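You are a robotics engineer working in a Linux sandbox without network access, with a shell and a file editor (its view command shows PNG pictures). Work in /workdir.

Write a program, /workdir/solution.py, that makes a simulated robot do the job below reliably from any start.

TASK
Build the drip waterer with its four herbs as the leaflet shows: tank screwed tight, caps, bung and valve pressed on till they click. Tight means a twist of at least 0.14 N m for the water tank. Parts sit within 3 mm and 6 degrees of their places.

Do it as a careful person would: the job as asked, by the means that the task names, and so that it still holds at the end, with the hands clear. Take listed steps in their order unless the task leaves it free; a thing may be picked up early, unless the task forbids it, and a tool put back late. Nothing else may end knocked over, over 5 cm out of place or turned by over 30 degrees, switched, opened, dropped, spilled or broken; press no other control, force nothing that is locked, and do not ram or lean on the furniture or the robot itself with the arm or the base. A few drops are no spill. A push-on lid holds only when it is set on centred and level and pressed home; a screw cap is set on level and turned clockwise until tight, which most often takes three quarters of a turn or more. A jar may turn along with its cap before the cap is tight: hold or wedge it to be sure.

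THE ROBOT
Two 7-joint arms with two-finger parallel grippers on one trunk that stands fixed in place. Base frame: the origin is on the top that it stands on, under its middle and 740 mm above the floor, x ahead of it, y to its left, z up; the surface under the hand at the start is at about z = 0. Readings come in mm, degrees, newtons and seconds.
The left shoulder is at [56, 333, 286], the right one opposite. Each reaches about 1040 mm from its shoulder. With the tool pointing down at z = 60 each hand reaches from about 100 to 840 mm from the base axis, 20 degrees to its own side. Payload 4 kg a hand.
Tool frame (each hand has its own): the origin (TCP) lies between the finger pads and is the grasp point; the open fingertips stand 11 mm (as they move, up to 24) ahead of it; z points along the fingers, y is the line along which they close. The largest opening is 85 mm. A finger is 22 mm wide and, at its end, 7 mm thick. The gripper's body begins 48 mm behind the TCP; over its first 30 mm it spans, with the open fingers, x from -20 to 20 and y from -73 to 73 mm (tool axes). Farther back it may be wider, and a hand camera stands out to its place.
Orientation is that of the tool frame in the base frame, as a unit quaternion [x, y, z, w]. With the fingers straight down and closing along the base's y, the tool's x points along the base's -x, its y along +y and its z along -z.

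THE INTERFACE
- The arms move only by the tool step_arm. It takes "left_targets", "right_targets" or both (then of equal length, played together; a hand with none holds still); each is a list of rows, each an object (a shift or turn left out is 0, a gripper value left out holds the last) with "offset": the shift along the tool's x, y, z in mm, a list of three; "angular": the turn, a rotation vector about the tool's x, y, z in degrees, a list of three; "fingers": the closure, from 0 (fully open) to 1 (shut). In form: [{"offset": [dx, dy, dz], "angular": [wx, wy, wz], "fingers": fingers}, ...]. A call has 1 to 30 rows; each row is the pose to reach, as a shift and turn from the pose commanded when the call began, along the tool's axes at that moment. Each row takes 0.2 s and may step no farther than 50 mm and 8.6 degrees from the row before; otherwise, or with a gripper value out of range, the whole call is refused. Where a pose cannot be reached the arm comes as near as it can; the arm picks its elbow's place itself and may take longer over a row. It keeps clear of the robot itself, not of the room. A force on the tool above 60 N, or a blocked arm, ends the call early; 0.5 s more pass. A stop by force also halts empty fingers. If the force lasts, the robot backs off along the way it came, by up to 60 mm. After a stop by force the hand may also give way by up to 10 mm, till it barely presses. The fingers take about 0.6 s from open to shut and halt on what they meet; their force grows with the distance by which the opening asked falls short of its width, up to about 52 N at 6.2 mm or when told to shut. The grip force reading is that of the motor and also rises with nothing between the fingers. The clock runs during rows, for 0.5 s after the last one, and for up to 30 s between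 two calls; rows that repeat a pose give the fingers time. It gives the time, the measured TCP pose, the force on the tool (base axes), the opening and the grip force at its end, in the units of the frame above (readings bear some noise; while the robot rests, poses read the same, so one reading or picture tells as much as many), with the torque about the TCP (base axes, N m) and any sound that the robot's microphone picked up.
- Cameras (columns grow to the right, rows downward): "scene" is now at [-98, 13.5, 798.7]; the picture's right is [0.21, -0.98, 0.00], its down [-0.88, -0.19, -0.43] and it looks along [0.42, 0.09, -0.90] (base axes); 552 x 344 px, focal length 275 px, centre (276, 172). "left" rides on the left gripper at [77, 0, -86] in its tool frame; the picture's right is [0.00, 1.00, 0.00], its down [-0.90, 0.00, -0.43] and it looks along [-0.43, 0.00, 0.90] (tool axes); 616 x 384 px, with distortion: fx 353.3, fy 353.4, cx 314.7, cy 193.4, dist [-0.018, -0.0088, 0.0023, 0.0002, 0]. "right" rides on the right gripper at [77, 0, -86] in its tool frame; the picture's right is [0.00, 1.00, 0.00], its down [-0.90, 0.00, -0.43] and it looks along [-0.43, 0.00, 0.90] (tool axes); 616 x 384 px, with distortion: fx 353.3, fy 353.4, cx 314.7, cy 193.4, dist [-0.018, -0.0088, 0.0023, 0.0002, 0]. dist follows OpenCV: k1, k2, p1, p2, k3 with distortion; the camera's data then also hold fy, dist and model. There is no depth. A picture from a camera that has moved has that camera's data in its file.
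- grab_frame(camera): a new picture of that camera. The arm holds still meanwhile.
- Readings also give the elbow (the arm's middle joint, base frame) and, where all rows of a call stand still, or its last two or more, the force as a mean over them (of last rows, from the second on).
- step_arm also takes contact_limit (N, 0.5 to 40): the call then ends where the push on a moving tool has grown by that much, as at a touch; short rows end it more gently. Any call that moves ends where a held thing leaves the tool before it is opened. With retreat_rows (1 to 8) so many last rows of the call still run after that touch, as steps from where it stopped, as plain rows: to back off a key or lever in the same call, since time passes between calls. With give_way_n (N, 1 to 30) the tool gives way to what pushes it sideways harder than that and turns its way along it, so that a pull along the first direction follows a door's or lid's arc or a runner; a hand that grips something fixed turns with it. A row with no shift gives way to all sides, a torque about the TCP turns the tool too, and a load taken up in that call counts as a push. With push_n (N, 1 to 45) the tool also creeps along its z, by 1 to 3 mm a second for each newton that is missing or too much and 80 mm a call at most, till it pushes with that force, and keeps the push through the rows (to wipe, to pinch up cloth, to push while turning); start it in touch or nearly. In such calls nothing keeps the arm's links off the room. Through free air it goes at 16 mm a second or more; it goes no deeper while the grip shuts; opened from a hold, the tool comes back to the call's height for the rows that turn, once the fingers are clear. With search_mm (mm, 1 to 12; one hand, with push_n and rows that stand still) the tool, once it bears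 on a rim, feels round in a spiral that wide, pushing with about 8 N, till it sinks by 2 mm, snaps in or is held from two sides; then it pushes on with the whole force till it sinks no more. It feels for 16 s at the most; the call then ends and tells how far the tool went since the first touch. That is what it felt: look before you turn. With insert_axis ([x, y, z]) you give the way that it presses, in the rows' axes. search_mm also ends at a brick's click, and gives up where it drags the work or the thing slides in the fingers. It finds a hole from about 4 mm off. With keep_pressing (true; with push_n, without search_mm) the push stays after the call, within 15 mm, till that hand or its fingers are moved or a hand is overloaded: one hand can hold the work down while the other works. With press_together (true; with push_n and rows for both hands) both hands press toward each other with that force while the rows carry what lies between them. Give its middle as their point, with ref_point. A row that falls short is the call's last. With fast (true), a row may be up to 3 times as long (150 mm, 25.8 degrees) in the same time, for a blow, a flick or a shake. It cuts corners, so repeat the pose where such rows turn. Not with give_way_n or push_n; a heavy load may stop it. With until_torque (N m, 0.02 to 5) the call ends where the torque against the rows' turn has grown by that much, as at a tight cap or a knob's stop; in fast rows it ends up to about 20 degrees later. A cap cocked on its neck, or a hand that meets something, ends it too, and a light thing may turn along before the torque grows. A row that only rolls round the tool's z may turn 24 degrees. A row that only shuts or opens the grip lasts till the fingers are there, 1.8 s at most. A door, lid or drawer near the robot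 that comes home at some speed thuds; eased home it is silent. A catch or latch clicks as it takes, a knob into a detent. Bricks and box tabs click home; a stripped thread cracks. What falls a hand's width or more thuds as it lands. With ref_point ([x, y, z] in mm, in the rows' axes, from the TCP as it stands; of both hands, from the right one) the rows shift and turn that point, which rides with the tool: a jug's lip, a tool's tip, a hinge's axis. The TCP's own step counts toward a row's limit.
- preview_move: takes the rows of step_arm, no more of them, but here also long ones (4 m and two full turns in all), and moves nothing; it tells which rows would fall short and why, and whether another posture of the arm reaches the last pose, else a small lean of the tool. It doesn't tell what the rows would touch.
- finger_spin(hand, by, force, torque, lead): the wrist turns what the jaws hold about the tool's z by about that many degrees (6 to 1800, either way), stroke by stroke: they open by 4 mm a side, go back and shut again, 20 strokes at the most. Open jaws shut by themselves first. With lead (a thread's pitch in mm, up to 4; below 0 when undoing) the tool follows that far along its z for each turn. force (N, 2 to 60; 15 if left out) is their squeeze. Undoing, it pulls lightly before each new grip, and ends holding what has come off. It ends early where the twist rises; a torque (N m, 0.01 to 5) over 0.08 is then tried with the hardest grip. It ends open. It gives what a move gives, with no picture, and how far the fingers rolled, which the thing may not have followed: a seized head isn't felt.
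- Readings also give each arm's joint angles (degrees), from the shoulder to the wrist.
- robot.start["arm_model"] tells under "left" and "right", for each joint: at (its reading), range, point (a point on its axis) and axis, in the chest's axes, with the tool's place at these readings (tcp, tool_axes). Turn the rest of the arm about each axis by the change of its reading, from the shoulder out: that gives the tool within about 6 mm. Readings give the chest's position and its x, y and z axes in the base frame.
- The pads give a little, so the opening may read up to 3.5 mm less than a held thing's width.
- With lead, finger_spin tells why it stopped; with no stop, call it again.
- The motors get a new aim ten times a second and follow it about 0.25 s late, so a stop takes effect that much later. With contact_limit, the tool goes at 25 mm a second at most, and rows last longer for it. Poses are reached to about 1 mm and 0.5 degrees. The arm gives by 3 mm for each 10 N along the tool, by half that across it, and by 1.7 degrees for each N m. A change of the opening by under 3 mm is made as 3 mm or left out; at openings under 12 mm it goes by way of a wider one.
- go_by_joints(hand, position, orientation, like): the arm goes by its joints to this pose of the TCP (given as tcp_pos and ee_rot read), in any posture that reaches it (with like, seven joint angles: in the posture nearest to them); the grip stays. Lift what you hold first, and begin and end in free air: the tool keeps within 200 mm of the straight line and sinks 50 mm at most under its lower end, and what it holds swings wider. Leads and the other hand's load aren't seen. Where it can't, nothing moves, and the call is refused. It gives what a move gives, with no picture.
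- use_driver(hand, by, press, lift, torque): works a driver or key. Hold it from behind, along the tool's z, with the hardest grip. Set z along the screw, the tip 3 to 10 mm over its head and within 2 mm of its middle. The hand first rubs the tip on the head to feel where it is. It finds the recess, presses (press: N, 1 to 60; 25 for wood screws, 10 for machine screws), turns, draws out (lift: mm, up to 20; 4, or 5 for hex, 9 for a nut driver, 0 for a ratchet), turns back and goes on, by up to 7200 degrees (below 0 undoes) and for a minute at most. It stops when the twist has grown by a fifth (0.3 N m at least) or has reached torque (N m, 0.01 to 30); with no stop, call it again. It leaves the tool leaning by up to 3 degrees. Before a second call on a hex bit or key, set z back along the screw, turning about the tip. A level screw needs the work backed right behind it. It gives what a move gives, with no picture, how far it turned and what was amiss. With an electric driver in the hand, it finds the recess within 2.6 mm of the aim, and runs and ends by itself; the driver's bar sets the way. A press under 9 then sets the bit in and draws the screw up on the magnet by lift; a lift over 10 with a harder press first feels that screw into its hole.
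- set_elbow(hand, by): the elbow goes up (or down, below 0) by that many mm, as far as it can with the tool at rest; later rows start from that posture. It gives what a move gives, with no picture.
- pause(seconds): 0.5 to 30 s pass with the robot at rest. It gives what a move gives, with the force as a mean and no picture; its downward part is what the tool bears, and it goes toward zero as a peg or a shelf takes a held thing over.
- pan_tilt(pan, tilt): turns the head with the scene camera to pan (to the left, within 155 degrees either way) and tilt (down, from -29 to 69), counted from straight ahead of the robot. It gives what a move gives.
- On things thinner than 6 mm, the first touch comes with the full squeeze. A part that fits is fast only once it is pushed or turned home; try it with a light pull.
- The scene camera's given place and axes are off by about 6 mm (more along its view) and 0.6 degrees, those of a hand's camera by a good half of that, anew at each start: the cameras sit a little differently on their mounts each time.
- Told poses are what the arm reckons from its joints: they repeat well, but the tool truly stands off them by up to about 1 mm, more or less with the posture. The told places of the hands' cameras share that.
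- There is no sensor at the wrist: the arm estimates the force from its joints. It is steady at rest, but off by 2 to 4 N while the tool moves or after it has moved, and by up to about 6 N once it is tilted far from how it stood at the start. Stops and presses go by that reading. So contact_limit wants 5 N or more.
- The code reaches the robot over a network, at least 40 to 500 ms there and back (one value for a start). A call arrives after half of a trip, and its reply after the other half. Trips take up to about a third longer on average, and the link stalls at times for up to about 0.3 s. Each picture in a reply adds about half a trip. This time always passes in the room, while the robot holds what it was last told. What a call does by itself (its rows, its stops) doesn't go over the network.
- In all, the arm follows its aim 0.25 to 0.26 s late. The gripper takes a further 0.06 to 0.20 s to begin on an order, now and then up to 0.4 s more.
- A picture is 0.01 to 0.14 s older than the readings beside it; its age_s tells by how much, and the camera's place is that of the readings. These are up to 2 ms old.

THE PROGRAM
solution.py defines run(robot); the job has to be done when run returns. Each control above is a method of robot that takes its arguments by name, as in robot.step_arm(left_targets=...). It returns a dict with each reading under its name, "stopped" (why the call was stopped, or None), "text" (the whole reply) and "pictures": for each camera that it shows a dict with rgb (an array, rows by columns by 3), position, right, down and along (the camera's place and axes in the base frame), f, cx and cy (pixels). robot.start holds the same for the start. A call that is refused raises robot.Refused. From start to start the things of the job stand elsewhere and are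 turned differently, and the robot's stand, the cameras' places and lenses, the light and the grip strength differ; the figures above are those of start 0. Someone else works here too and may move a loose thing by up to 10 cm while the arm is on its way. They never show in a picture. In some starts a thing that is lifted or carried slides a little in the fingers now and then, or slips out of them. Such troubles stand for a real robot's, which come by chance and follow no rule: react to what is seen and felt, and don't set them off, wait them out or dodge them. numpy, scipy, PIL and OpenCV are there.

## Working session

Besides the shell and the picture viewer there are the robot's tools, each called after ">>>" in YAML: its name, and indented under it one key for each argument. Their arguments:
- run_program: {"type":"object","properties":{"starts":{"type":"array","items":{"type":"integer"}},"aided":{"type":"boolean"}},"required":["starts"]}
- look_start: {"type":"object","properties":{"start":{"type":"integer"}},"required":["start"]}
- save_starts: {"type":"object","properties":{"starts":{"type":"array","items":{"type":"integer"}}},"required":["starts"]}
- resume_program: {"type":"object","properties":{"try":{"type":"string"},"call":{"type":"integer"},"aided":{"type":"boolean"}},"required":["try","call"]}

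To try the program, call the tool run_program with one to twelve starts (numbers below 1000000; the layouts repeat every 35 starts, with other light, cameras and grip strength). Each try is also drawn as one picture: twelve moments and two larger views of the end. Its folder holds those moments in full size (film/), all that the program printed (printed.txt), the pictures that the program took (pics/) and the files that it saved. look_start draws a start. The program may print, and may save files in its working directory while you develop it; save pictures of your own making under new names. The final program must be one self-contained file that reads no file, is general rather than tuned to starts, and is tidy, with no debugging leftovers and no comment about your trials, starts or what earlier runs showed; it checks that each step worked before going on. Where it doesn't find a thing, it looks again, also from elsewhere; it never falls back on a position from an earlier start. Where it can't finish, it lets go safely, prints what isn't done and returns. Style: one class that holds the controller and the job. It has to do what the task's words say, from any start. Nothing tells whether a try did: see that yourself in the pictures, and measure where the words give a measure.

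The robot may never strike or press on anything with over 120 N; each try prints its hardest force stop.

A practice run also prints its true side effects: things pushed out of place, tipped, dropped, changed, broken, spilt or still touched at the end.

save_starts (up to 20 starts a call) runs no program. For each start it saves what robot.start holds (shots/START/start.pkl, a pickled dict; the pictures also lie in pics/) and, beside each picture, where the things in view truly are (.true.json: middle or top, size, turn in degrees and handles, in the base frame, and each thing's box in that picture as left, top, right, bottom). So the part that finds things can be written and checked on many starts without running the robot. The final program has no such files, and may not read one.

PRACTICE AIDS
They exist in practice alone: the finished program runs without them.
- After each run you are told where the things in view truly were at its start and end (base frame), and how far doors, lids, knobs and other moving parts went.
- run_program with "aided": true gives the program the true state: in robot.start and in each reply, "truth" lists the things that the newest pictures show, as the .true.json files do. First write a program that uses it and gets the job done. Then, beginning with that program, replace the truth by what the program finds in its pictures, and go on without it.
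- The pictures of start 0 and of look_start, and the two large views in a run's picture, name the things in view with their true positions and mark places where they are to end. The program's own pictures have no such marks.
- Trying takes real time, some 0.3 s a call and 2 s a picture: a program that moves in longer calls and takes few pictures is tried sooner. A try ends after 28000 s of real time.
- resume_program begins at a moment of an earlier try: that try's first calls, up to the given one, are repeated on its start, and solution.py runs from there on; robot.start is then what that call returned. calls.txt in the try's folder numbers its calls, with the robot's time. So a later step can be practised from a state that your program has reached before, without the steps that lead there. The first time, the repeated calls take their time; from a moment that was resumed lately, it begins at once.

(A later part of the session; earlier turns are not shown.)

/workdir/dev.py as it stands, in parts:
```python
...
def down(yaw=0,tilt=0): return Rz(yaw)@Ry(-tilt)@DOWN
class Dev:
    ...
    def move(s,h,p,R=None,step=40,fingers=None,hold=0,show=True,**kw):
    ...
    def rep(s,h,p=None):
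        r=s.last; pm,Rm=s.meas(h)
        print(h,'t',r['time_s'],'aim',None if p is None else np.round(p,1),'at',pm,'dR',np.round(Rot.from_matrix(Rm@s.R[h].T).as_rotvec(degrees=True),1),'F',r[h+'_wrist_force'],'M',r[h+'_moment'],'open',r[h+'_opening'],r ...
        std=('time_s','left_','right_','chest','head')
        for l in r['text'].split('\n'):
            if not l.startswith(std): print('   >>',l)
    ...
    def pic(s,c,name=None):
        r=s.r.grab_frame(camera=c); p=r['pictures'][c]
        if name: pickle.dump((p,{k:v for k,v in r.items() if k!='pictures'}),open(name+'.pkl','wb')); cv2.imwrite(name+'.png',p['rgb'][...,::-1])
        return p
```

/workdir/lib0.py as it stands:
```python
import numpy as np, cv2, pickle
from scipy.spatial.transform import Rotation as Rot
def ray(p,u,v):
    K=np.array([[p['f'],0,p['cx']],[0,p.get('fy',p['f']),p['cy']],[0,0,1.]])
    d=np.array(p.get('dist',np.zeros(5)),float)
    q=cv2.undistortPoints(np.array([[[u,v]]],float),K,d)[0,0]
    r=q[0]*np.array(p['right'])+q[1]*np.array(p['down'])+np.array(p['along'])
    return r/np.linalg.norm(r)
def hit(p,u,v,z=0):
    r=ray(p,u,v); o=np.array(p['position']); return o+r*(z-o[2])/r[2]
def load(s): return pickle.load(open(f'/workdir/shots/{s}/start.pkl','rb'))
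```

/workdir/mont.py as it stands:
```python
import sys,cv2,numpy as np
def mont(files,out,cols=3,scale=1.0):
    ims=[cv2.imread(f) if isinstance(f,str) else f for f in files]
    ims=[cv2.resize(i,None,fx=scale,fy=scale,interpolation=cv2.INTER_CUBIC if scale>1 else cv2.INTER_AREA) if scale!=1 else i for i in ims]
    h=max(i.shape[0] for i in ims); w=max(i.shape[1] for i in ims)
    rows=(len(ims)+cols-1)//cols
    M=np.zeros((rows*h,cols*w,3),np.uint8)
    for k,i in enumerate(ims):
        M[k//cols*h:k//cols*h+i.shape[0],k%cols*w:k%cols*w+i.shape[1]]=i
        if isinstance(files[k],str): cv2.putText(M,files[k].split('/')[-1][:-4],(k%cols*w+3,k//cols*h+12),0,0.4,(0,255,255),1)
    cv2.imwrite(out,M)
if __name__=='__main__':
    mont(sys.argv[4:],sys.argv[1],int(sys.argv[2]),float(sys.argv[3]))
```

```bash
cd /workdir; ls runs/004_start0 runs/004_start0/*/; head -40 runs/004_start0/printed.txt; head runs/004_start0/calls.txt; python3 - <<'E'
import cv2
from mont import mont
d='runs/004_start0/'
im=[cv2.imread(d+n+'.png')[::-1,::-1] for n in ['all']]
cv2.imwrite('tmp/a.png',cv2.resize(im[0],None,fx=2.5,fy=2.5,interpolation=cv2.INTER_CUBIC))
im=[cv2.imread(d+f'l_{z}_{y}.png')[::-1,::-1].copy() for z in (240,170,100) for y in (280,180,80,0)]
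mont(im,'tmp/b.png',3,1)
E
```

```text
runs/004_start0:
all.pkl
all.png
calls.txt
film
film.png
l_100_0.pkl
l_100_0.png
l_100_180.pkl
l_100_180.png
l_100_280.pkl
l_100_280.png
l_100_80.pkl
l_100_80.png
l_170_0.pkl
l_170_0.png
l_170_180.pkl
l_170_180.png
l_170_280.pkl
l_170_280.png
l_170_80.pkl
l_170_80.png
l_240_0.pkl
l_240_0.png
l_240_180.pkl
l_240_180.png
l_240_280.pkl
l_240_280.png
l_240_80.pkl
l_240_80.png
pics
printed.txt
solution.py

runs/004_start0/film/:
00_0s.png
01_7s.png
02_7s.png
03_12s.png
04_12s.png
05_18s.png
06_18s.png
07_24s.png
08_24s.png
09_29s.png
10_29s.png
11_32s.png

runs/004_start0/pics/:
000_left.json
000_left.png
000_right.json
000_right.png
000_scene.json
000_scene.png
003_left.json
003_left.png
006_left.json
006_left.png
008_left.json
008_left.png
010_left.json
010_left.png
013_left.json
013_left.png
015_left.json
015_left.png
018_left.json
018_left.png
020_left.json
020_left.png
022_left.json
022_left.png
025_left.json
025_left.png
027_left.json
027_left.png
029_left.json
029_left.png
032_left.json
032_left.png
right t 2.6 aim [ 400 -300  330] at [ 400.  -299.9  330. ] dR [0.  0.  0.1] F [-0.3, -0.2, 0.7] M [0.21, -0.02, -0.14] open 85.3 0.1 stop None J [-17.9, 5.8, -25.2, 96.8, 2.5, 78.0, 172.3] pics []
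   >> right joints allow a turn about the tool's z of: [350.0, 0.0]
time_s: 2.6
left_tcp_pos: [377.9, 260.9, 332.7]
left_ee_rot: [-0.001, 1.0, 0.001, 0.001]
left_wrist_force: [-0.2, 0.2, 0.0]
left_moment: [0.01, -0.06, 0.0]
left_opening: 85.3
left_grip_force: 0.0
left_joint angles: [-52.4, 30.4, -98.8, 97.9, 30.1, 87.6, 130.8]
left_elbow: [175.9, 501.9, 651.9]
right_tcp_pos: [400.0, -299.9, 330.0]
right_ee_rot: [-0.001, 1.0, 0.0, 0.0]
right_wrist_force: [-0.3, -0.2, 0.7]
right_moment: [0.21, -0.02, -0.14]
right_opening: 85.3
right_grip_force: 0.1
right_joint angles: [-17.9, 5.8, -25.2, 96.8, 2.5, 78.0, 172.3]
right_elbow: [95.9, -348.0, 704.9]
right joints allow a turn about the tool's z of: [350.0, 0.0]
chest position: [-0.1, -0.1, 285.8]
chest axes: [[1.0, 0.0, 0.0], [0.0, 1.0, 0.0], [0.0, 0.0, 1.0]]
head pan, tilt: [12.4, 64.8]
dict_keys(['stopped', 'text', 'time_s', 'left_tcp_pos', 'left_ee_rot', 'left_wrist_force', 'left_moment', 'left_opening', 'left_grip_force', 'left_joint angles', 'left_elbow', 'right_tcp_pos', 'right_ee_rot', 'right_wrist_force', 'right_moment', 'right_opening', 'right_grip_force', 'right_joint angles', 'right_elbow', "right joints allow a turn about the tool's z of", 'chest position', 'chest axes', 'head pan, tilt', 'truth', 'pictures'])
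left t 4.4 aim [430 130 280] at [429.1 129.9 280. ] dR [0.2 0.2 0.1] F [-2.0, 0.7, -0.6] M [-0.23, -0.19, 0.01] open 85.3 0.0 stop None J [-20.4, 11.6, -75.0, 119.5, 55.4, 48.4, 92.5] pics []
   >> left joints allow a turn about the tool's z of: [100.0, -270.0]
left t 6.6 aim [530 280 185] at [530.3 280.5 184.3] dR [0.1 0.1 0. ] F [-0.8, -0.1, -2.0] M [0.1, -0.29, 0.1] open 85.3 0.0 stop None J [-35.8, 28.0, -60.1, 122.0, 73.8, 32.7, 103.6] pics []
   >> left joints allow a turn about the tool's z of: [70.0, -360.0]
left t 8.1 aim [530 180 185] at [530.  179.4 184.6] dR [0.3 0.1 0.2] F [-1.6, 0.0, -2.6] M [-0.02, -0.36, 0.02] open 85.3 0.0 stop None J [-15.8, 31.1, -57.9, 116.8, 74.5, 43.2, 90.6] pics []
   >> left joints allow a turn about the tool's z of: [90.0, -360.0]
left t 10.3 aim [530  80 185] at [529.9  81.1 185.2] dR [ 0.2 -0.   0.1] F [-1.5, 0.3, -0.7] M [-0.07, -0.07, -0.04] open 85.3 0.0 stop None J [1.7, 36.1, -54.9, 107.6, 73.0, 52.4, 84.6] pics []
   >> left joints allow a turn about the tool's z of: [90.0, -360.0]
left t 11.8 aim [530   0 185] at [529.6   0.  184.6] dR [0.2 0.1 0.2] F [-0.3, 0.2, -0.6] M [-0.04, -0.05, 0.08] open 85.3 0.1 stop None J [13.8, 41.9, -53.4, 97.1, 72.3, 60.3, 83.0] pics []
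   >> left joints allow a turn about the tool's z of: [90.0, -360.0]
left t 15.2 aim [480 280 115] at [480.4 280.  115.2] dR [ 0.  -0.  -0.1] F [-0.6, -0.7, -1.7] M [0.05, -0.11, 0.04] open 85.3 0.1 stop None J [-26.5, 31.5, -49.4, 135.7, 107.9, 30.8, 66.0] pics []
   >> left joints allow a turn about the tool's z of: [180.0, -250.0]
left t 17.6 aim [480 180 115] at [479.7 180.3 115.9] dR [ 0. -0.  0.] F [-0.9, 0.2, -0.8] M [-0.1, -0.09, 0.06] open 85.3 0.0 stop None J [-7.9, 35.2, -51.2, 129.8, 96.3, 41.7, 62.4] pics []
   >> left joints allow a turn about the tool's z of: [110.0, -240.0]
left t 19.1 aim [480  80 115] at [479.6  79.8 114.5] dR [ 0.1 -0.  -0.1] F [-1.2, 0.3, -1.2] M [-0.11, -0.22, 0.05] open 85.3 0.1 stop None J [8.0, 41.0, -51.6, 119.0, 87.7, 51.6, 62.3] pics []
   >> left joints allow a turn about the tool's z of: [110.0, -240.0]
1 2.6 s step_arm
2 4.4 s step_arm
3 4.5 s grab_frame
4 6.6 s step_arm
5 6.8 s grab_frame
6 8.1 s step_arm
7 8.3 s grab_frame
8 10.3 s step_arm
9 10.5 s grab_frame
10 11.8 s step_arm
```

View /workdir/tmp/a.png

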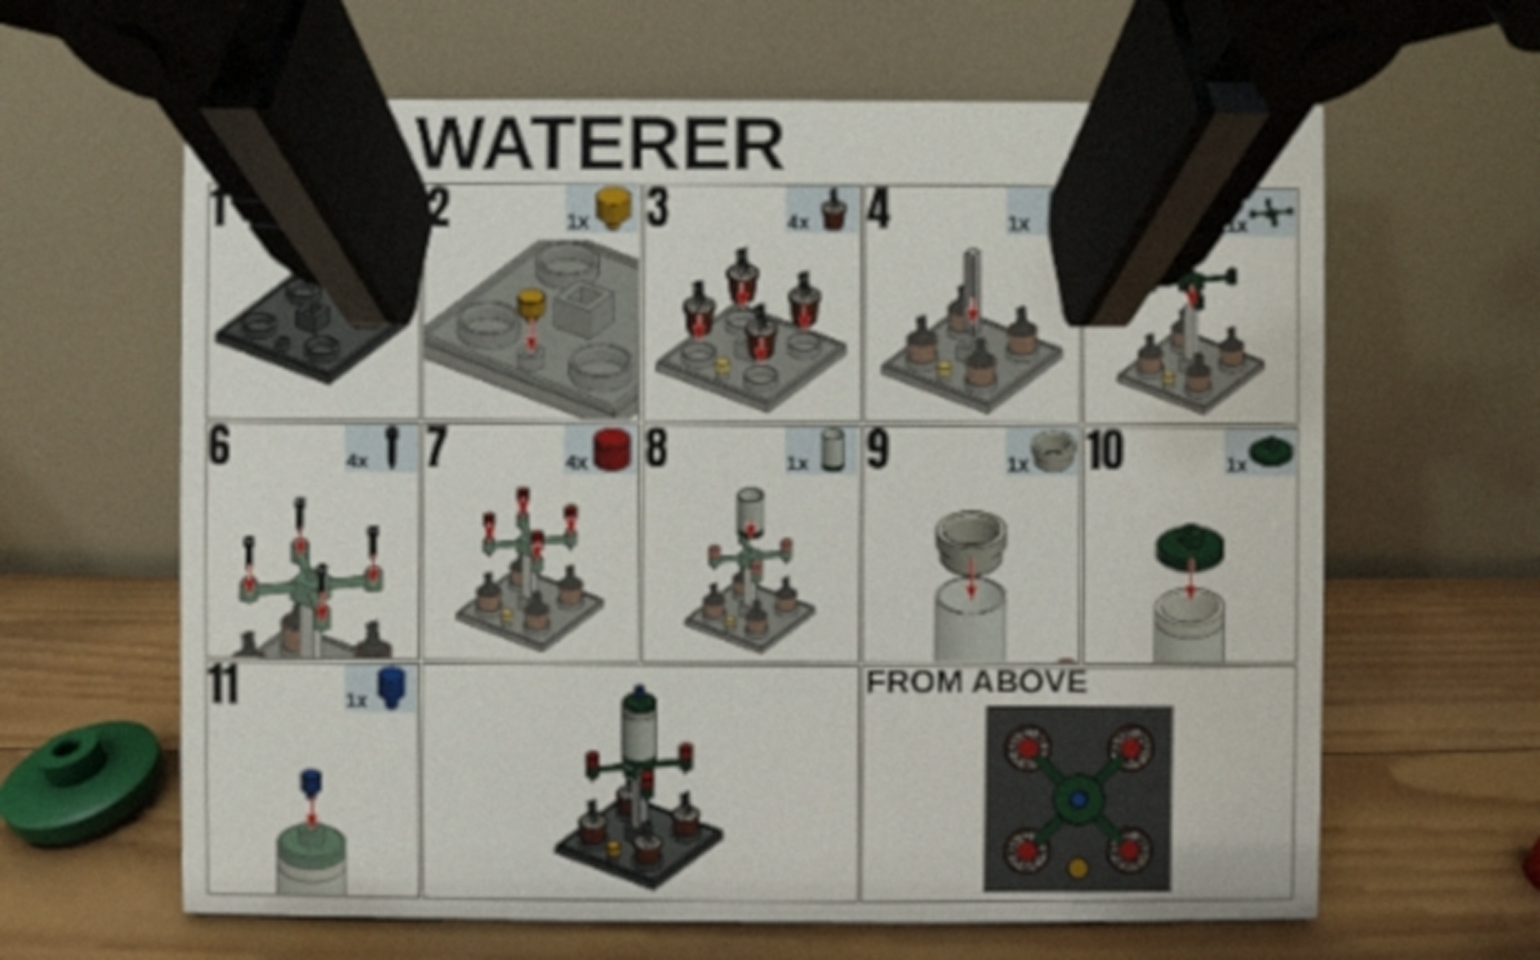

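View /workdir/tmp/b.png

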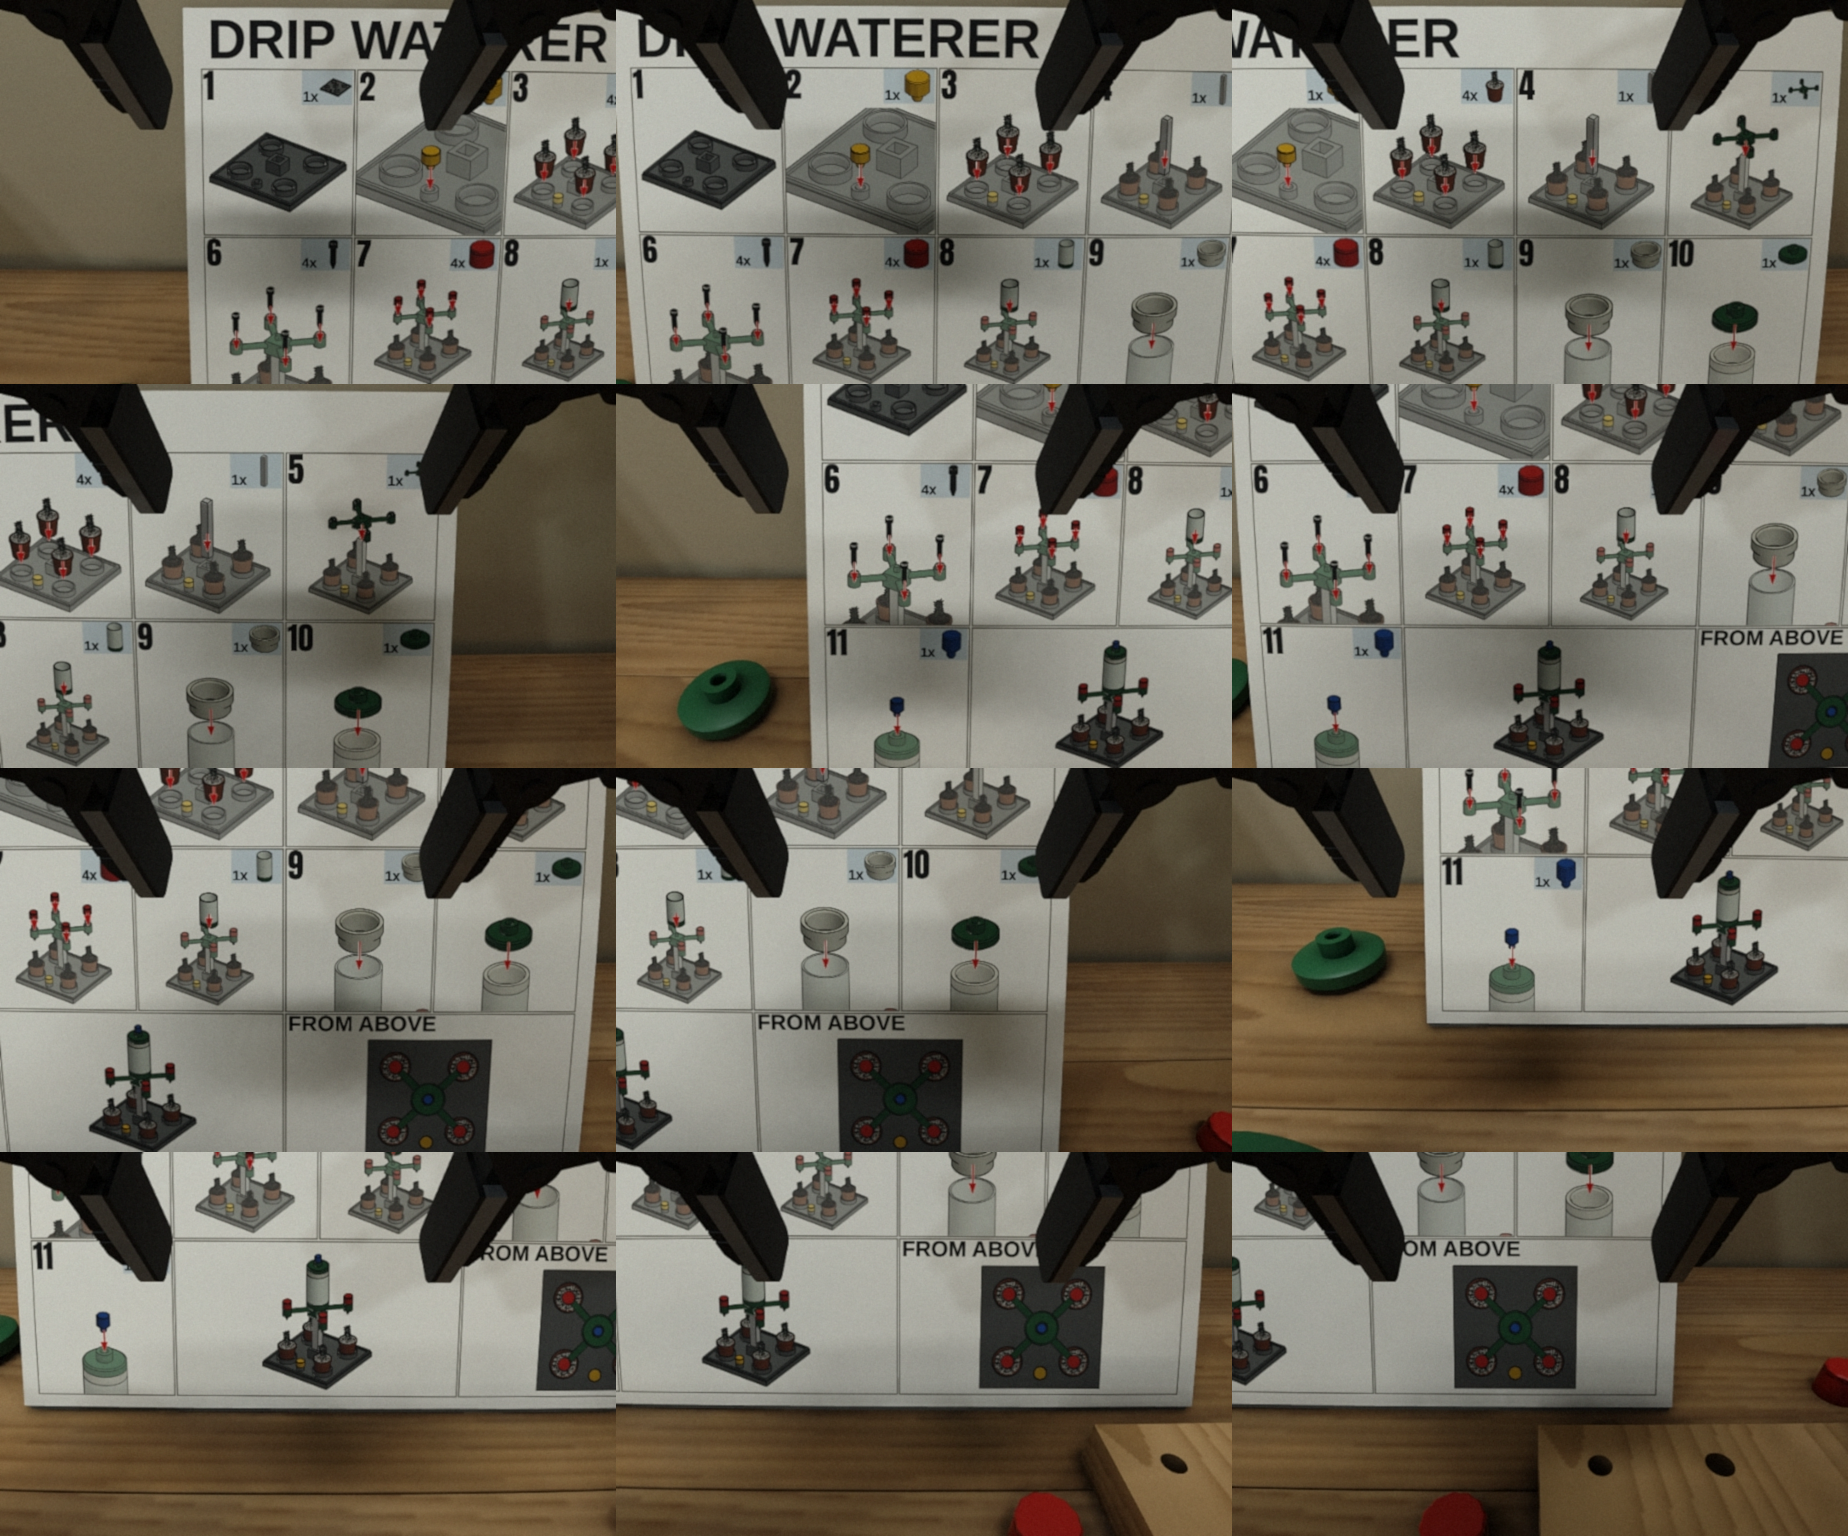

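```bash
cd /workdir; python3 - <<'E'
from lib0 import *
s=load(0); P=s['pictures']
print('tank',hit(P['left'],408,100,30),'bung',hit(P['scene'],344,185,20),'valve',hit(P['scene'],298,180,9))
E
sed -i "s/        for l in r\['text'\].split('\\\\n'):/        for l in r['text'].split('\\\\n'):/; s/std=('time_s',/std=('left joints','right joints','time_s',/" dev.py
cat >> dev.py <<'E'
    def look(s,h,target,dist,yaw,pitch,name,uv=(0,-0.2)):
        """camera ray (uv) pointing at the target; tool yaw, tilt"""
        R=down(yaw,pitch)
        al=np.array([-0.431,0,0.902]); dn=np.array([-0.902,0,-0.431])
        r=al+uv[1]*dn+uv[0]*np.array([0,1,0]); r/=np.linalg.norm(r)
        cam=np.array(target)-dist*(R@r)
        p=cam-R@np.array([77,0,-86.])
        s.move(h,p,R)
        return s.pic(h,name)
E
cat > solution.py <<'E'
import sys; sys.path.insert(0,'/workdir')
from dev import *
def run(robot):
    d=Dev(robot)
    seen={}
    def L(h,t,dist,yaw,tilt,name):
        d.look(h,t,dist,yaw,tilt,name)
        r=pickle.load(open(name+'.pkl','rb'))[1]
        for x in r['truth']:
            k=(x['name'],tuple(x['centre']))
            if k not in seen: seen[k]=1; print('TRUTH',x)
    d.move('right',[400,-300,330],down(0))
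    L('left',[400,372,30],260,0,-15,'tank_a')
    L('left',[400,372,30],200,0,20,'tank_b')
    d.move('left',[400,380,200],down(0))
    L('left',[400,372,30],200,-80,20,'tank_c')
    d.move('left',[400,400,200],down(0))
    L('left',[533,544,20],190,0,-15,'str_a')
    L('left',[533,544,20],170,0,25,'str_b')
    d.move('left',[480,500,150],down(0))
    L('left',[574,410,20],190,0,-15,'lid_a')
    L('left',[574,410,20],170,0,25,'lid_b')
    d.move('left',[400,400,200],down(0))
    L('left',[167,487,20],260,60,-15,'cross_a')
    L('left',[167,487,20],200,130,25,'cross_b')
    d.move('left',[250,400,200],down(60))
    L('left',[243,163,20],320,0,-15,'base_a')
    L('left',[243,163,20],200,0,-15,'base_b')
    L('left',[243,163,20],220,-80,25,'base_c')
    d.move('left',[300,200,200],down(0))
    L('left',[414,219,10],170,0,-15,'cap_a')
    L('left',[414,219,10],170,0,25,'cap_b')
    d.move('left',[300,400,300],down(0))
    L('right',[324,-9,42],220,0,-15,'herb_a')
    L('right',[324,-9,42],200,0,25,'herb_b')
    d.move('right',[300,-100,230],down(0))
    L('right',[250,5,10],190,40,-15,'valve_a')
    L('right',[250,5,10],190,70,15,'valve_b')
    L('right',[265,-125,10],180,0,-15,'bung_a')
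    L('right',[265,-125,10],180,0,25,'bung_b')
    L('right',[312,-156,6],170,0,-15,'drip_a')
    L('right',[312,-156,6],170,30,25,'drip_b')
    d.move('right',[300,-100,230],down(0))
    L('right',[462,-155,120],220,0,-15,'post_a')
    L('right',[462,-155,80],250,0,25,'post_b')
    d.move('right',[300,-400,300],down(0))
E
```

```text
tank [374.51905712 361.83531965  30.        ] bung [ 261.75085462 -120.61720942   20.        ] valve [252.8534328   20.05931911   9.        ]
```

>>> run_program:
  starts: [0]
  aided: true

```text
start 0: the program ran to its end; ended at 78 s after 59 calls; force stops 0; side effects: none; picture: runs/005_start0/film.png
truly, at the start (base frame, mm): waterer base middle [243.0, 163.0, 22.0], turned -98.0 degrees; square post middle [462.0, -155.0, 79.0], turned -90.0 degrees; pipe cross middle [167.0, 487.0, 21.0], turned 109.0 degrees; potted herb middle [117.0, -36.0, 42.0], turned -41.0 degrees; dripper middle [312.0, -156.0, 6.0], turned 143.0 degrees; potted herb middle [65.0, -156.0, 42.0], turned -113.0 degrees; dripper middle [468.0, -231.0, 6.0], turned 121.0 degrees; potted herb middle [324.0, -9.0, 42.0], turned -53.0 degrees; dripper middle [219.0, -79.0, 6.0], turned 105.0 degrees; potted herb middle [353.0, -325.0, 42.0], turned -171.0 degrees; dripper middle [262.0, -277.0, 6.0], turned -58.0 degrees; tank strainer middle [533.0, 544.0, 16.0], turned 127.0 degrees; tank lid middle [574.0, 410.0, 15.0], turned 69.0 degrees; dripper cap middle [217.0, -212.0, 10.0], turned -57.0 degrees; dripper cap middle [442.0, 28.0, 10.0], turned 162.0 degrees; dripper cap middle [414.0, 219.0, 10.0], turned -141.0 degrees
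truly, at the end (base frame, mm): waterer base middle [243.0, 163.0, 22.0], turned -98.0 degrees; square post middle [462.0, -155.0, 79.0], turned -90.0 degrees; pipe cross middle [167.0, 487.0, 21.0], turned 109.0 degrees; potted herb middle [117.0, -36.0, 42.0], turned -41.0 degrees; dripper middle [312.0, -156.0, 6.0], turned 143.0 degrees; potted herb middle [65.0, -156.0, 42.0], turned -113.0 degrees; dripper middle [468.0, -231.0, 6.0], turned 121.0 degrees; potted herb middle [324.0, -9.0, 42.0], turned -53.0 degrees; dripper middle [219.0, -79.0, 6.0], turned 105.0 degrees; potted herb middle [353.0, -325.0, 42.0], turned -171.0 degrees; dripper middle [262.0, -277.0, 6.0], turned -58.0 degrees; tank strainer middle [533.0, 544.0, 16.0], turned 127.0 degrees; tank lid middle [574.0, 410.0, 15.0], turned 69.0 degrees; dripper cap middle [217.0, -212.0, 10.0], turned -57.0 degrees; dripper cap middle [442.0, 28.0, 10.0], turned 162.0 degrees; dripper cap middle [414.0, 219.0, 10.0], turned -141.0 degrees
ps so far: 4
   >> stopped in row 6 (right hand): the arm was blocked (upper arm on something outside); the commanded pose is now the measured one
right t 74.2 aim [ 300 -100  230] at [ 304.  -150.1   95. ] dR [0. 0. 0.] F [-1.0, -0.1, 0.6] M [0.07, -0.09, -0.11] open 85.3 0.1 stop stopped in row 1 (right hand): the arm was blocked (upper arm on something outside); the commanded pose is now the measured one J [-11.0, 38.6, -73.5, 142.0, 81.7, 44.3, 79.7] pics []
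   >> the right upper arm leant on something, up to 41 N
   >> hardest press of base, trunk or arm so far: 61 N
   >> stops so far: 5
   >> stopped in row 1 (right hand): the arm was blocked (upper arm on something outside); the commanded pose is now the measured one
right t 75.1 aim [ 517.1 -155.   237. ] at [ 305.5 -146.8   97.1] dR [0. 0. 0.] F [-0.4, 0.4, 0.6] M [-0.13, 0.15, -0.14] open 85.3 0.0 stop stopped in row 1 (right hand): the arm was blocked (upper arm on something outside); the commanded pose is now the measured one J [-11.0, 38.6, -73.9, 141.2, 80.4, 44.6, 81.4] pics []
   >> the right upper arm leant on something, up to 49 N
   >> hardest press of base, trunk or arm so far: 61 N
   >> stops so far: 6
   >> stopped in row 1 (right hand): the arm was blocked (upper arm on something outside); the commanded pose is now the measured one
right t 76.3 aim [ 410.  -155.   228.3] at [ 304.  -142.   101.5] dR [0. 0. 0.] F [0.0, 0.1, 1.0] M [0.18, 0.21, 0.0] open 85.3 0.2 stop stopped in row 2 (right hand): the arm was blocked (upper arm on something outside); the commanded pose is now the measured one J [-10.9, 38.1, -74.7, 140.7, 79.0, 44.6, 81.9] pics []
   >> the right upper arm leant on something, up to 55 N
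   >> hardest press of base, trunk or arm so far: 61 N
   >> stops so far: 7
   >> stopped in row 2 (right hand): the arm was blocked (upper arm on something outside); the commanded pose is now the measured one
right t 77.5 aim [ 300 -400  300] at [ 301. -141.  103.] dR [0. 0. 0.] F [0.5, -0.5, 0.5] M [0.02, 0.31, -0.04] open 85.3 0.0 stop stopped in row 2 (right hand): the arm was blocked (upper arm on something outside); the commanded pose is now the measured one J [-11.2, 38.0, -75.3, 140.6, 78.1, 44.5, 83.0] pics []
   >> the right upper arm leant on something, up to 34 N
   >> hardest press of base, trunk or arm so far: 61 N
   >> stops so far: 8
   >> stopped in row 2 (right hand): the arm was blocked (upper arm on something outside); the commanded pose is now the measured one
```

```bash
cd /workdir; grep -E "TRUTH" runs/005_start0/printed.txt | cut -c1-220; grep -v TRUTH runs/005_start0/printed.txt | cut -c1-260 | tail -48 | head -34; python3 - <<'E'
import pickle,glob
for n in ['herb_a','herb_b','valve_a','valve_b','bung_a','bung_b','drip_a','drip_b']:
    print(n,pickle.load(open(f'runs/005_start0/{n}.pkl','rb'))[1]['right_elbow'])
E
```

```text
TRUTH {'name': 'waterer base', 'centre': [243.0, 163.0, 22.0], 'size': [210.0, 210.0, 44.0], 'yaw': -98.0, 'tilt': 0, 'foot_top_z': [0.0, 44.0]}
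TRUTH {'name': 'square post', 'centre': [462.0, -155.0, 79.0], 'size': [20.0, 20.0, 150.0], 'yaw': -90.0, 'tilt': 0, 'foot_top_z': [4.0, 154.0]}
TRUTH {'name': 'pipe cross', 'centre': [167.0, 487.0, 21.0], 'size': [140.0, 138.0, 42.0], 'yaw': 109.0, 'tilt': 0, 'foot_top_z': [0.0, 42.0]}
TRUTH {'name': 'potted herb', 'centre': [117.0, -36.0, 42.0], 'size': [50.0, 50.0, 83.0], 'yaw': -41.0, 'tilt': 0, 'foot_top_z': [0.0, 83.0]}
TRUTH {'name': 'dripper', 'centre': [312.0, -156.0, 6.0], 'size': [15.0, 15.0, 52.0], 'yaw': 143.0, 'tilt': 86, 'foot_top_z': [-5.0, 17.0]}
TRUTH {'name': 'potted herb', 'centre': [65.0, -156.0, 42.0], 'size': [50.0, 50.0, 83.0], 'yaw': -113.0, 'tilt': 0, 'foot_top_z': [0.0, 83.0]}
TRUTH {'name': 'dripper', 'centre': [468.0, -231.0, 6.0], 'size': [15.0, 15.0, 52.0], 'yaw': 121.0, 'tilt': 86, 'foot_top_z': [-5.0, 17.0]}
TRUTH {'name': 'potted herb', 'centre': [324.0, -9.0, 42.0], 'size': [50.0, 50.0, 83.0], 'yaw': -53.0, 'tilt': 0, 'foot_top_z': [0.0, 83.0]}
TRUTH {'name': 'dripper', 'centre': [219.0, -79.0, 6.0], 'size': [15.0, 15.0, 52.0], 'yaw': 105.0, 'tilt': 86, 'foot_top_z': [-5.0, 17.0]}
TRUTH {'name': 'potted herb', 'centre': [353.0, -325.0, 42.0], 'size': [50.0, 50.0, 83.0], 'yaw': -171.0, 'tilt': 0, 'foot_top_z': [0.0, 83.0]}
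TRUTH {'name': 'dripper', 'centre': [262.0, -277.0, 6.0], 'size': [15.0, 15.0, 52.0], 'yaw': -58.0, 'tilt': 86, 'foot_top_z': [-5.0, 17.0]}
TRUTH {'name': 'tank strainer', 'centre': [533.0, 544.0, 16.0], 'size': [59.0, 59.0, 31.0], 'yaw': 127.0, 'tilt': 0, 'foot_top_z': [0.0, 31.0]}
TRUTH {'name': 'tank lid', 'centre': [574.0, 410.0, 15.0], 'size': [59.0, 59.0, 30.0], 'yaw': 69.0, 'tilt': 0, 'foot_top_z': [0.0, 30.0]}
TRUTH {'name': 'dripper cap', 'centre': [217.0, -212.0, 10.0], 'size': [25.0, 25.0, 20.0], 'yaw': -57.0, 'tilt': 0, 'foot_top_z': [0.0, 20.0]}
TRUTH {'name': 'dripper cap', 'centre': [442.0, 28.0, 10.0], 'size': [25.0, 25.0, 20.0], 'yaw': 162.0, 'tilt': 0, 'foot_top_z': [0.0, 20.0]}
TRUTH {'name': 'dripper cap', 'centre': [414.0, 219.0, 10.0], 'size': [25.0, 25.0, 20.0], 'yaw': -141.0, 'tilt': 0, 'foot_top_z': [0.0, 20.0]}
right t 59.6 aim [ 300 -100  230] at [300.1 -99.7 229.5] dR [-0.2 -0.1  0.2] F [0.0, -1.0, -0.2] M [0.14, 0.14, -0.03] open 85.3 0.0 stop None J [14.9, 11.3, -33.9, 111.5, 7.5, 59.4, 128.1] pics []
   >> hardest press of base, trunk or arm so far: 36 N
   >> stops so far: 1
right t 61.6 aim [291.9  40.1  97. ] at [291.6  39.2  96.5] dR [-0.3  0.1  0. ] F [0.0, -1.1, 1.3] M [0.24, 0.03, -0.06] open 85.3 0.0 stop None J [33.4, 47.7, -37.8, 88.9, 22.7, 67.1, 143.6] pics []
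   >> hardest press of base, trunk or arm so far: 36 N
   >> stops so far: 1
right t 63.6 aim [251.3   8.6 112.7] at [251.7   7.6 112.3] dR [-0.  -0.2  0.2] F [0.2, -1.0, 1.4] M [0.13, 0.2, -0.12] open 85.3 0.1 stop None J [26.1, 26.7, -41.6, 127.4, 44.3, 22.5, 148.0] pics []
   >> hardest press of base, trunk or arm so far: 36 N
   >> stops so far: 1
right t 66.5 aim [ 319.5 -125.    87. ] at [ 319.6 -125.8   86.6] dR [-0.   0.1 -0.1] F [-0.1, -0.1, 1.0] M [-0.01, -0.03, -0.14] open 85.3 0.0 stop None J [7.6, 36.3, -33.2, 113.4, 13.2, 48.2, 132.5] pics []
   >> hardest press of base, trunk or arm so far: 36 N
   >> stops so far: 1
right t 68.9 aim [ 257.3 -125.   104. ] at [ 318.7 -121.1   91.6] dR [0. 0. 0.] F [0.1, -0.6, 1.0] M [0.08, 0.07, -0.3] open 85.3 0.1 stop stopped in row 1 (right hand): the arm was blocked (upper arm on something outside); the commanded pose is now the measur
   >> the right upper arm leant on something, up to 44 N
   >> hardest press of base, trunk or arm so far: 36 N
   >> stops so far: 2
   >> stopped in row 1 (right hand): the arm was blocked (upper arm on something outside); the commanded pose is now the measured one
right t 70.3 aim [ 366.4 -156.    73. ] at [ 327.2 -123.7   89.9] dR [0. 0. 0.] F [-0.5, 0.0, 0.5] M [0.01, 0.0, -0.04] open 85.3 0.1 stop stopped in row 2 (right hand): the arm was blocked (upper arm on something outside); the commanded pose is now the measur
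   >> the right upper arm leant on something, up to 64 N
   >> hardest press of base, trunk or arm so far: 61 N
   >> stops so far: 3
   >> stopped in row 2 (right hand): the arm was blocked (upper arm on something outside); the commanded pose is now the measured one
right t 73.0 aim [ 310.8 -156.7   92.3] at [ 305.  -156.6   85.7] dR [0. 0. 0.] F [-0.1, -0.6, 0.6] M [0.34, 0.01, -0.05] open 85.3 0.1 stop stopped in row 6 (right hand): the arm was blocked (upper arm on something outside); the commanded pose is now the meas
   >> right hand out of reach, approached as far as the arm can: row 6 (row 6: joint 4 at its end (1 is at the shoulder); short by 6.0 mm and 8.0 degrees)
   >> the right upper arm leant on something, up to 25 N
   >> hardest press of base, trunk or arm so far: 61 N
   >> stops so far: 4
   >> stopped in row 6 (right hand): the arm was blocked (upper arm on something outside); the commanded pose is now the measured one
right t 74.2 aim [ 300 -100  230] at [ 304.  -150.1   95. ] dR [0. 0. 0.] F [-1.0, -0.1, 0.6] M [0.07, -0.09, -0.11] open 85.3 0.1 stop stopped in row 1 (right hand): the arm was blocked (upper arm on something outside); the commanded pose is now the measured 
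   >> the right upper arm leant on something, up to 41 N
   >> hardest press of base, trunk or arm so far: 61 N
   >> stops so far: 5
   >> stopped in row 1 (right hand): the arm was blocked (upper arm on something outside); the commanded pose is now the measured one
right t 75.1 aim [ 517.1 -155.   237. ] at [ 305.5 -146.8   97.1] dR [0. 0. 0.] F [-0.4, 0.4, 0.6] M [-0.13, 0.15, -0.14] open 85.3 0.0 stop stopped in row 1 (right hand): the arm was blocked (upper arm on something outside); the commanded pose is now the measTraceback (most recent call last):
  File "<stdin>", line 3, in <module>
KeyError: 'right_elbow'
```

View /workdir/runs/005_start0/film.png

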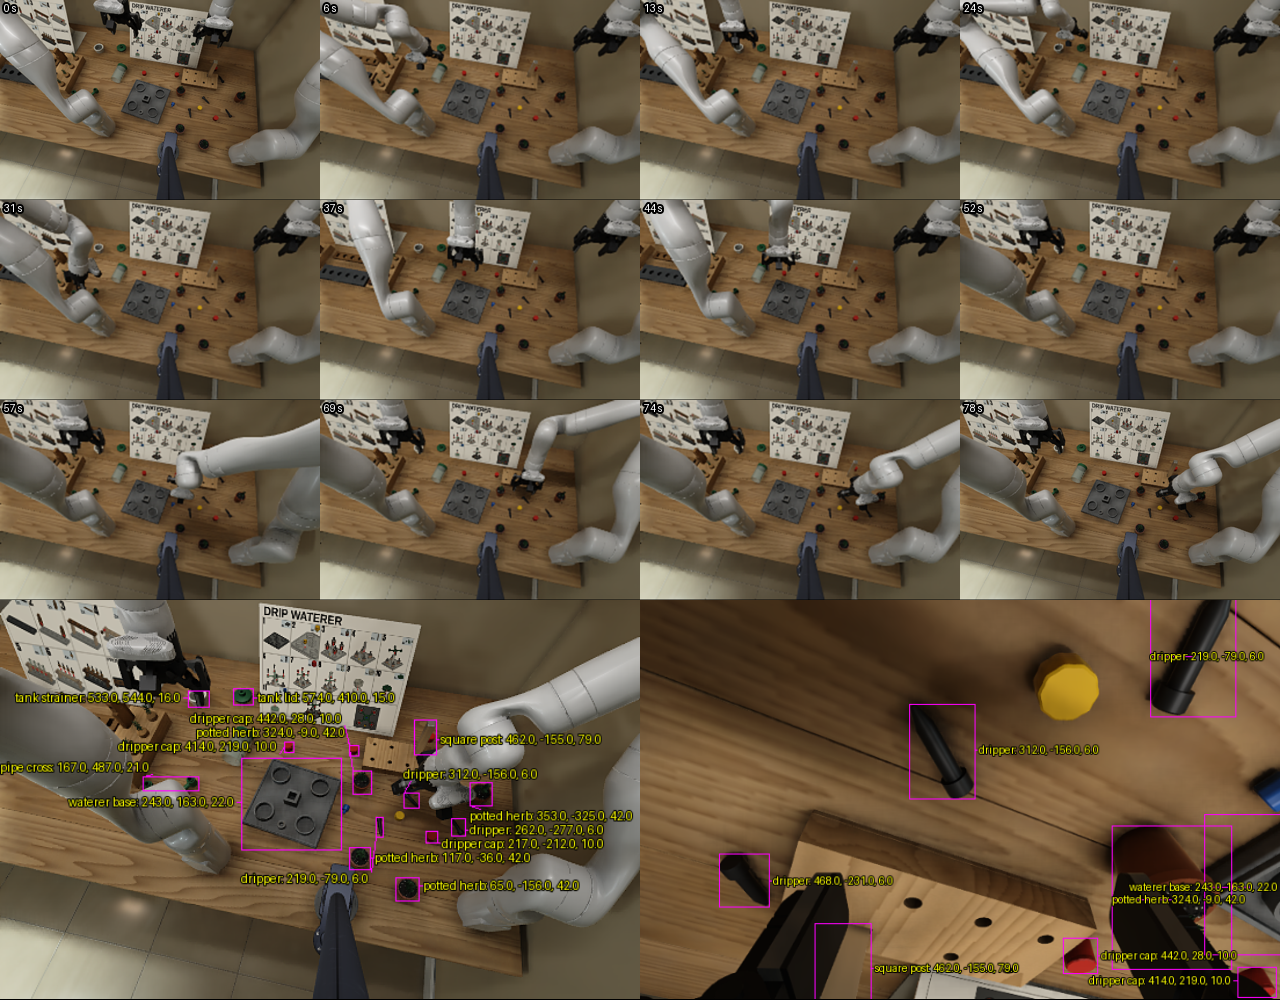

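```bash
cd /workdir; d=runs/005_start0; python3 mont.py tmp/a.png 3 1 $d/{tank_a,tank_b,tank_c,str_a,str_b,lid_a,lid_b,cross_a,cross_b,base_a,base_b,base_c}.png;  python3 mont.py tmp/b.png 3 1 $d/{cap_a,cap_b,herb_a,herb_b,valve_a,valve_b,bung_a,drip_a,drip_b}.png
```

```text
(no output)
```

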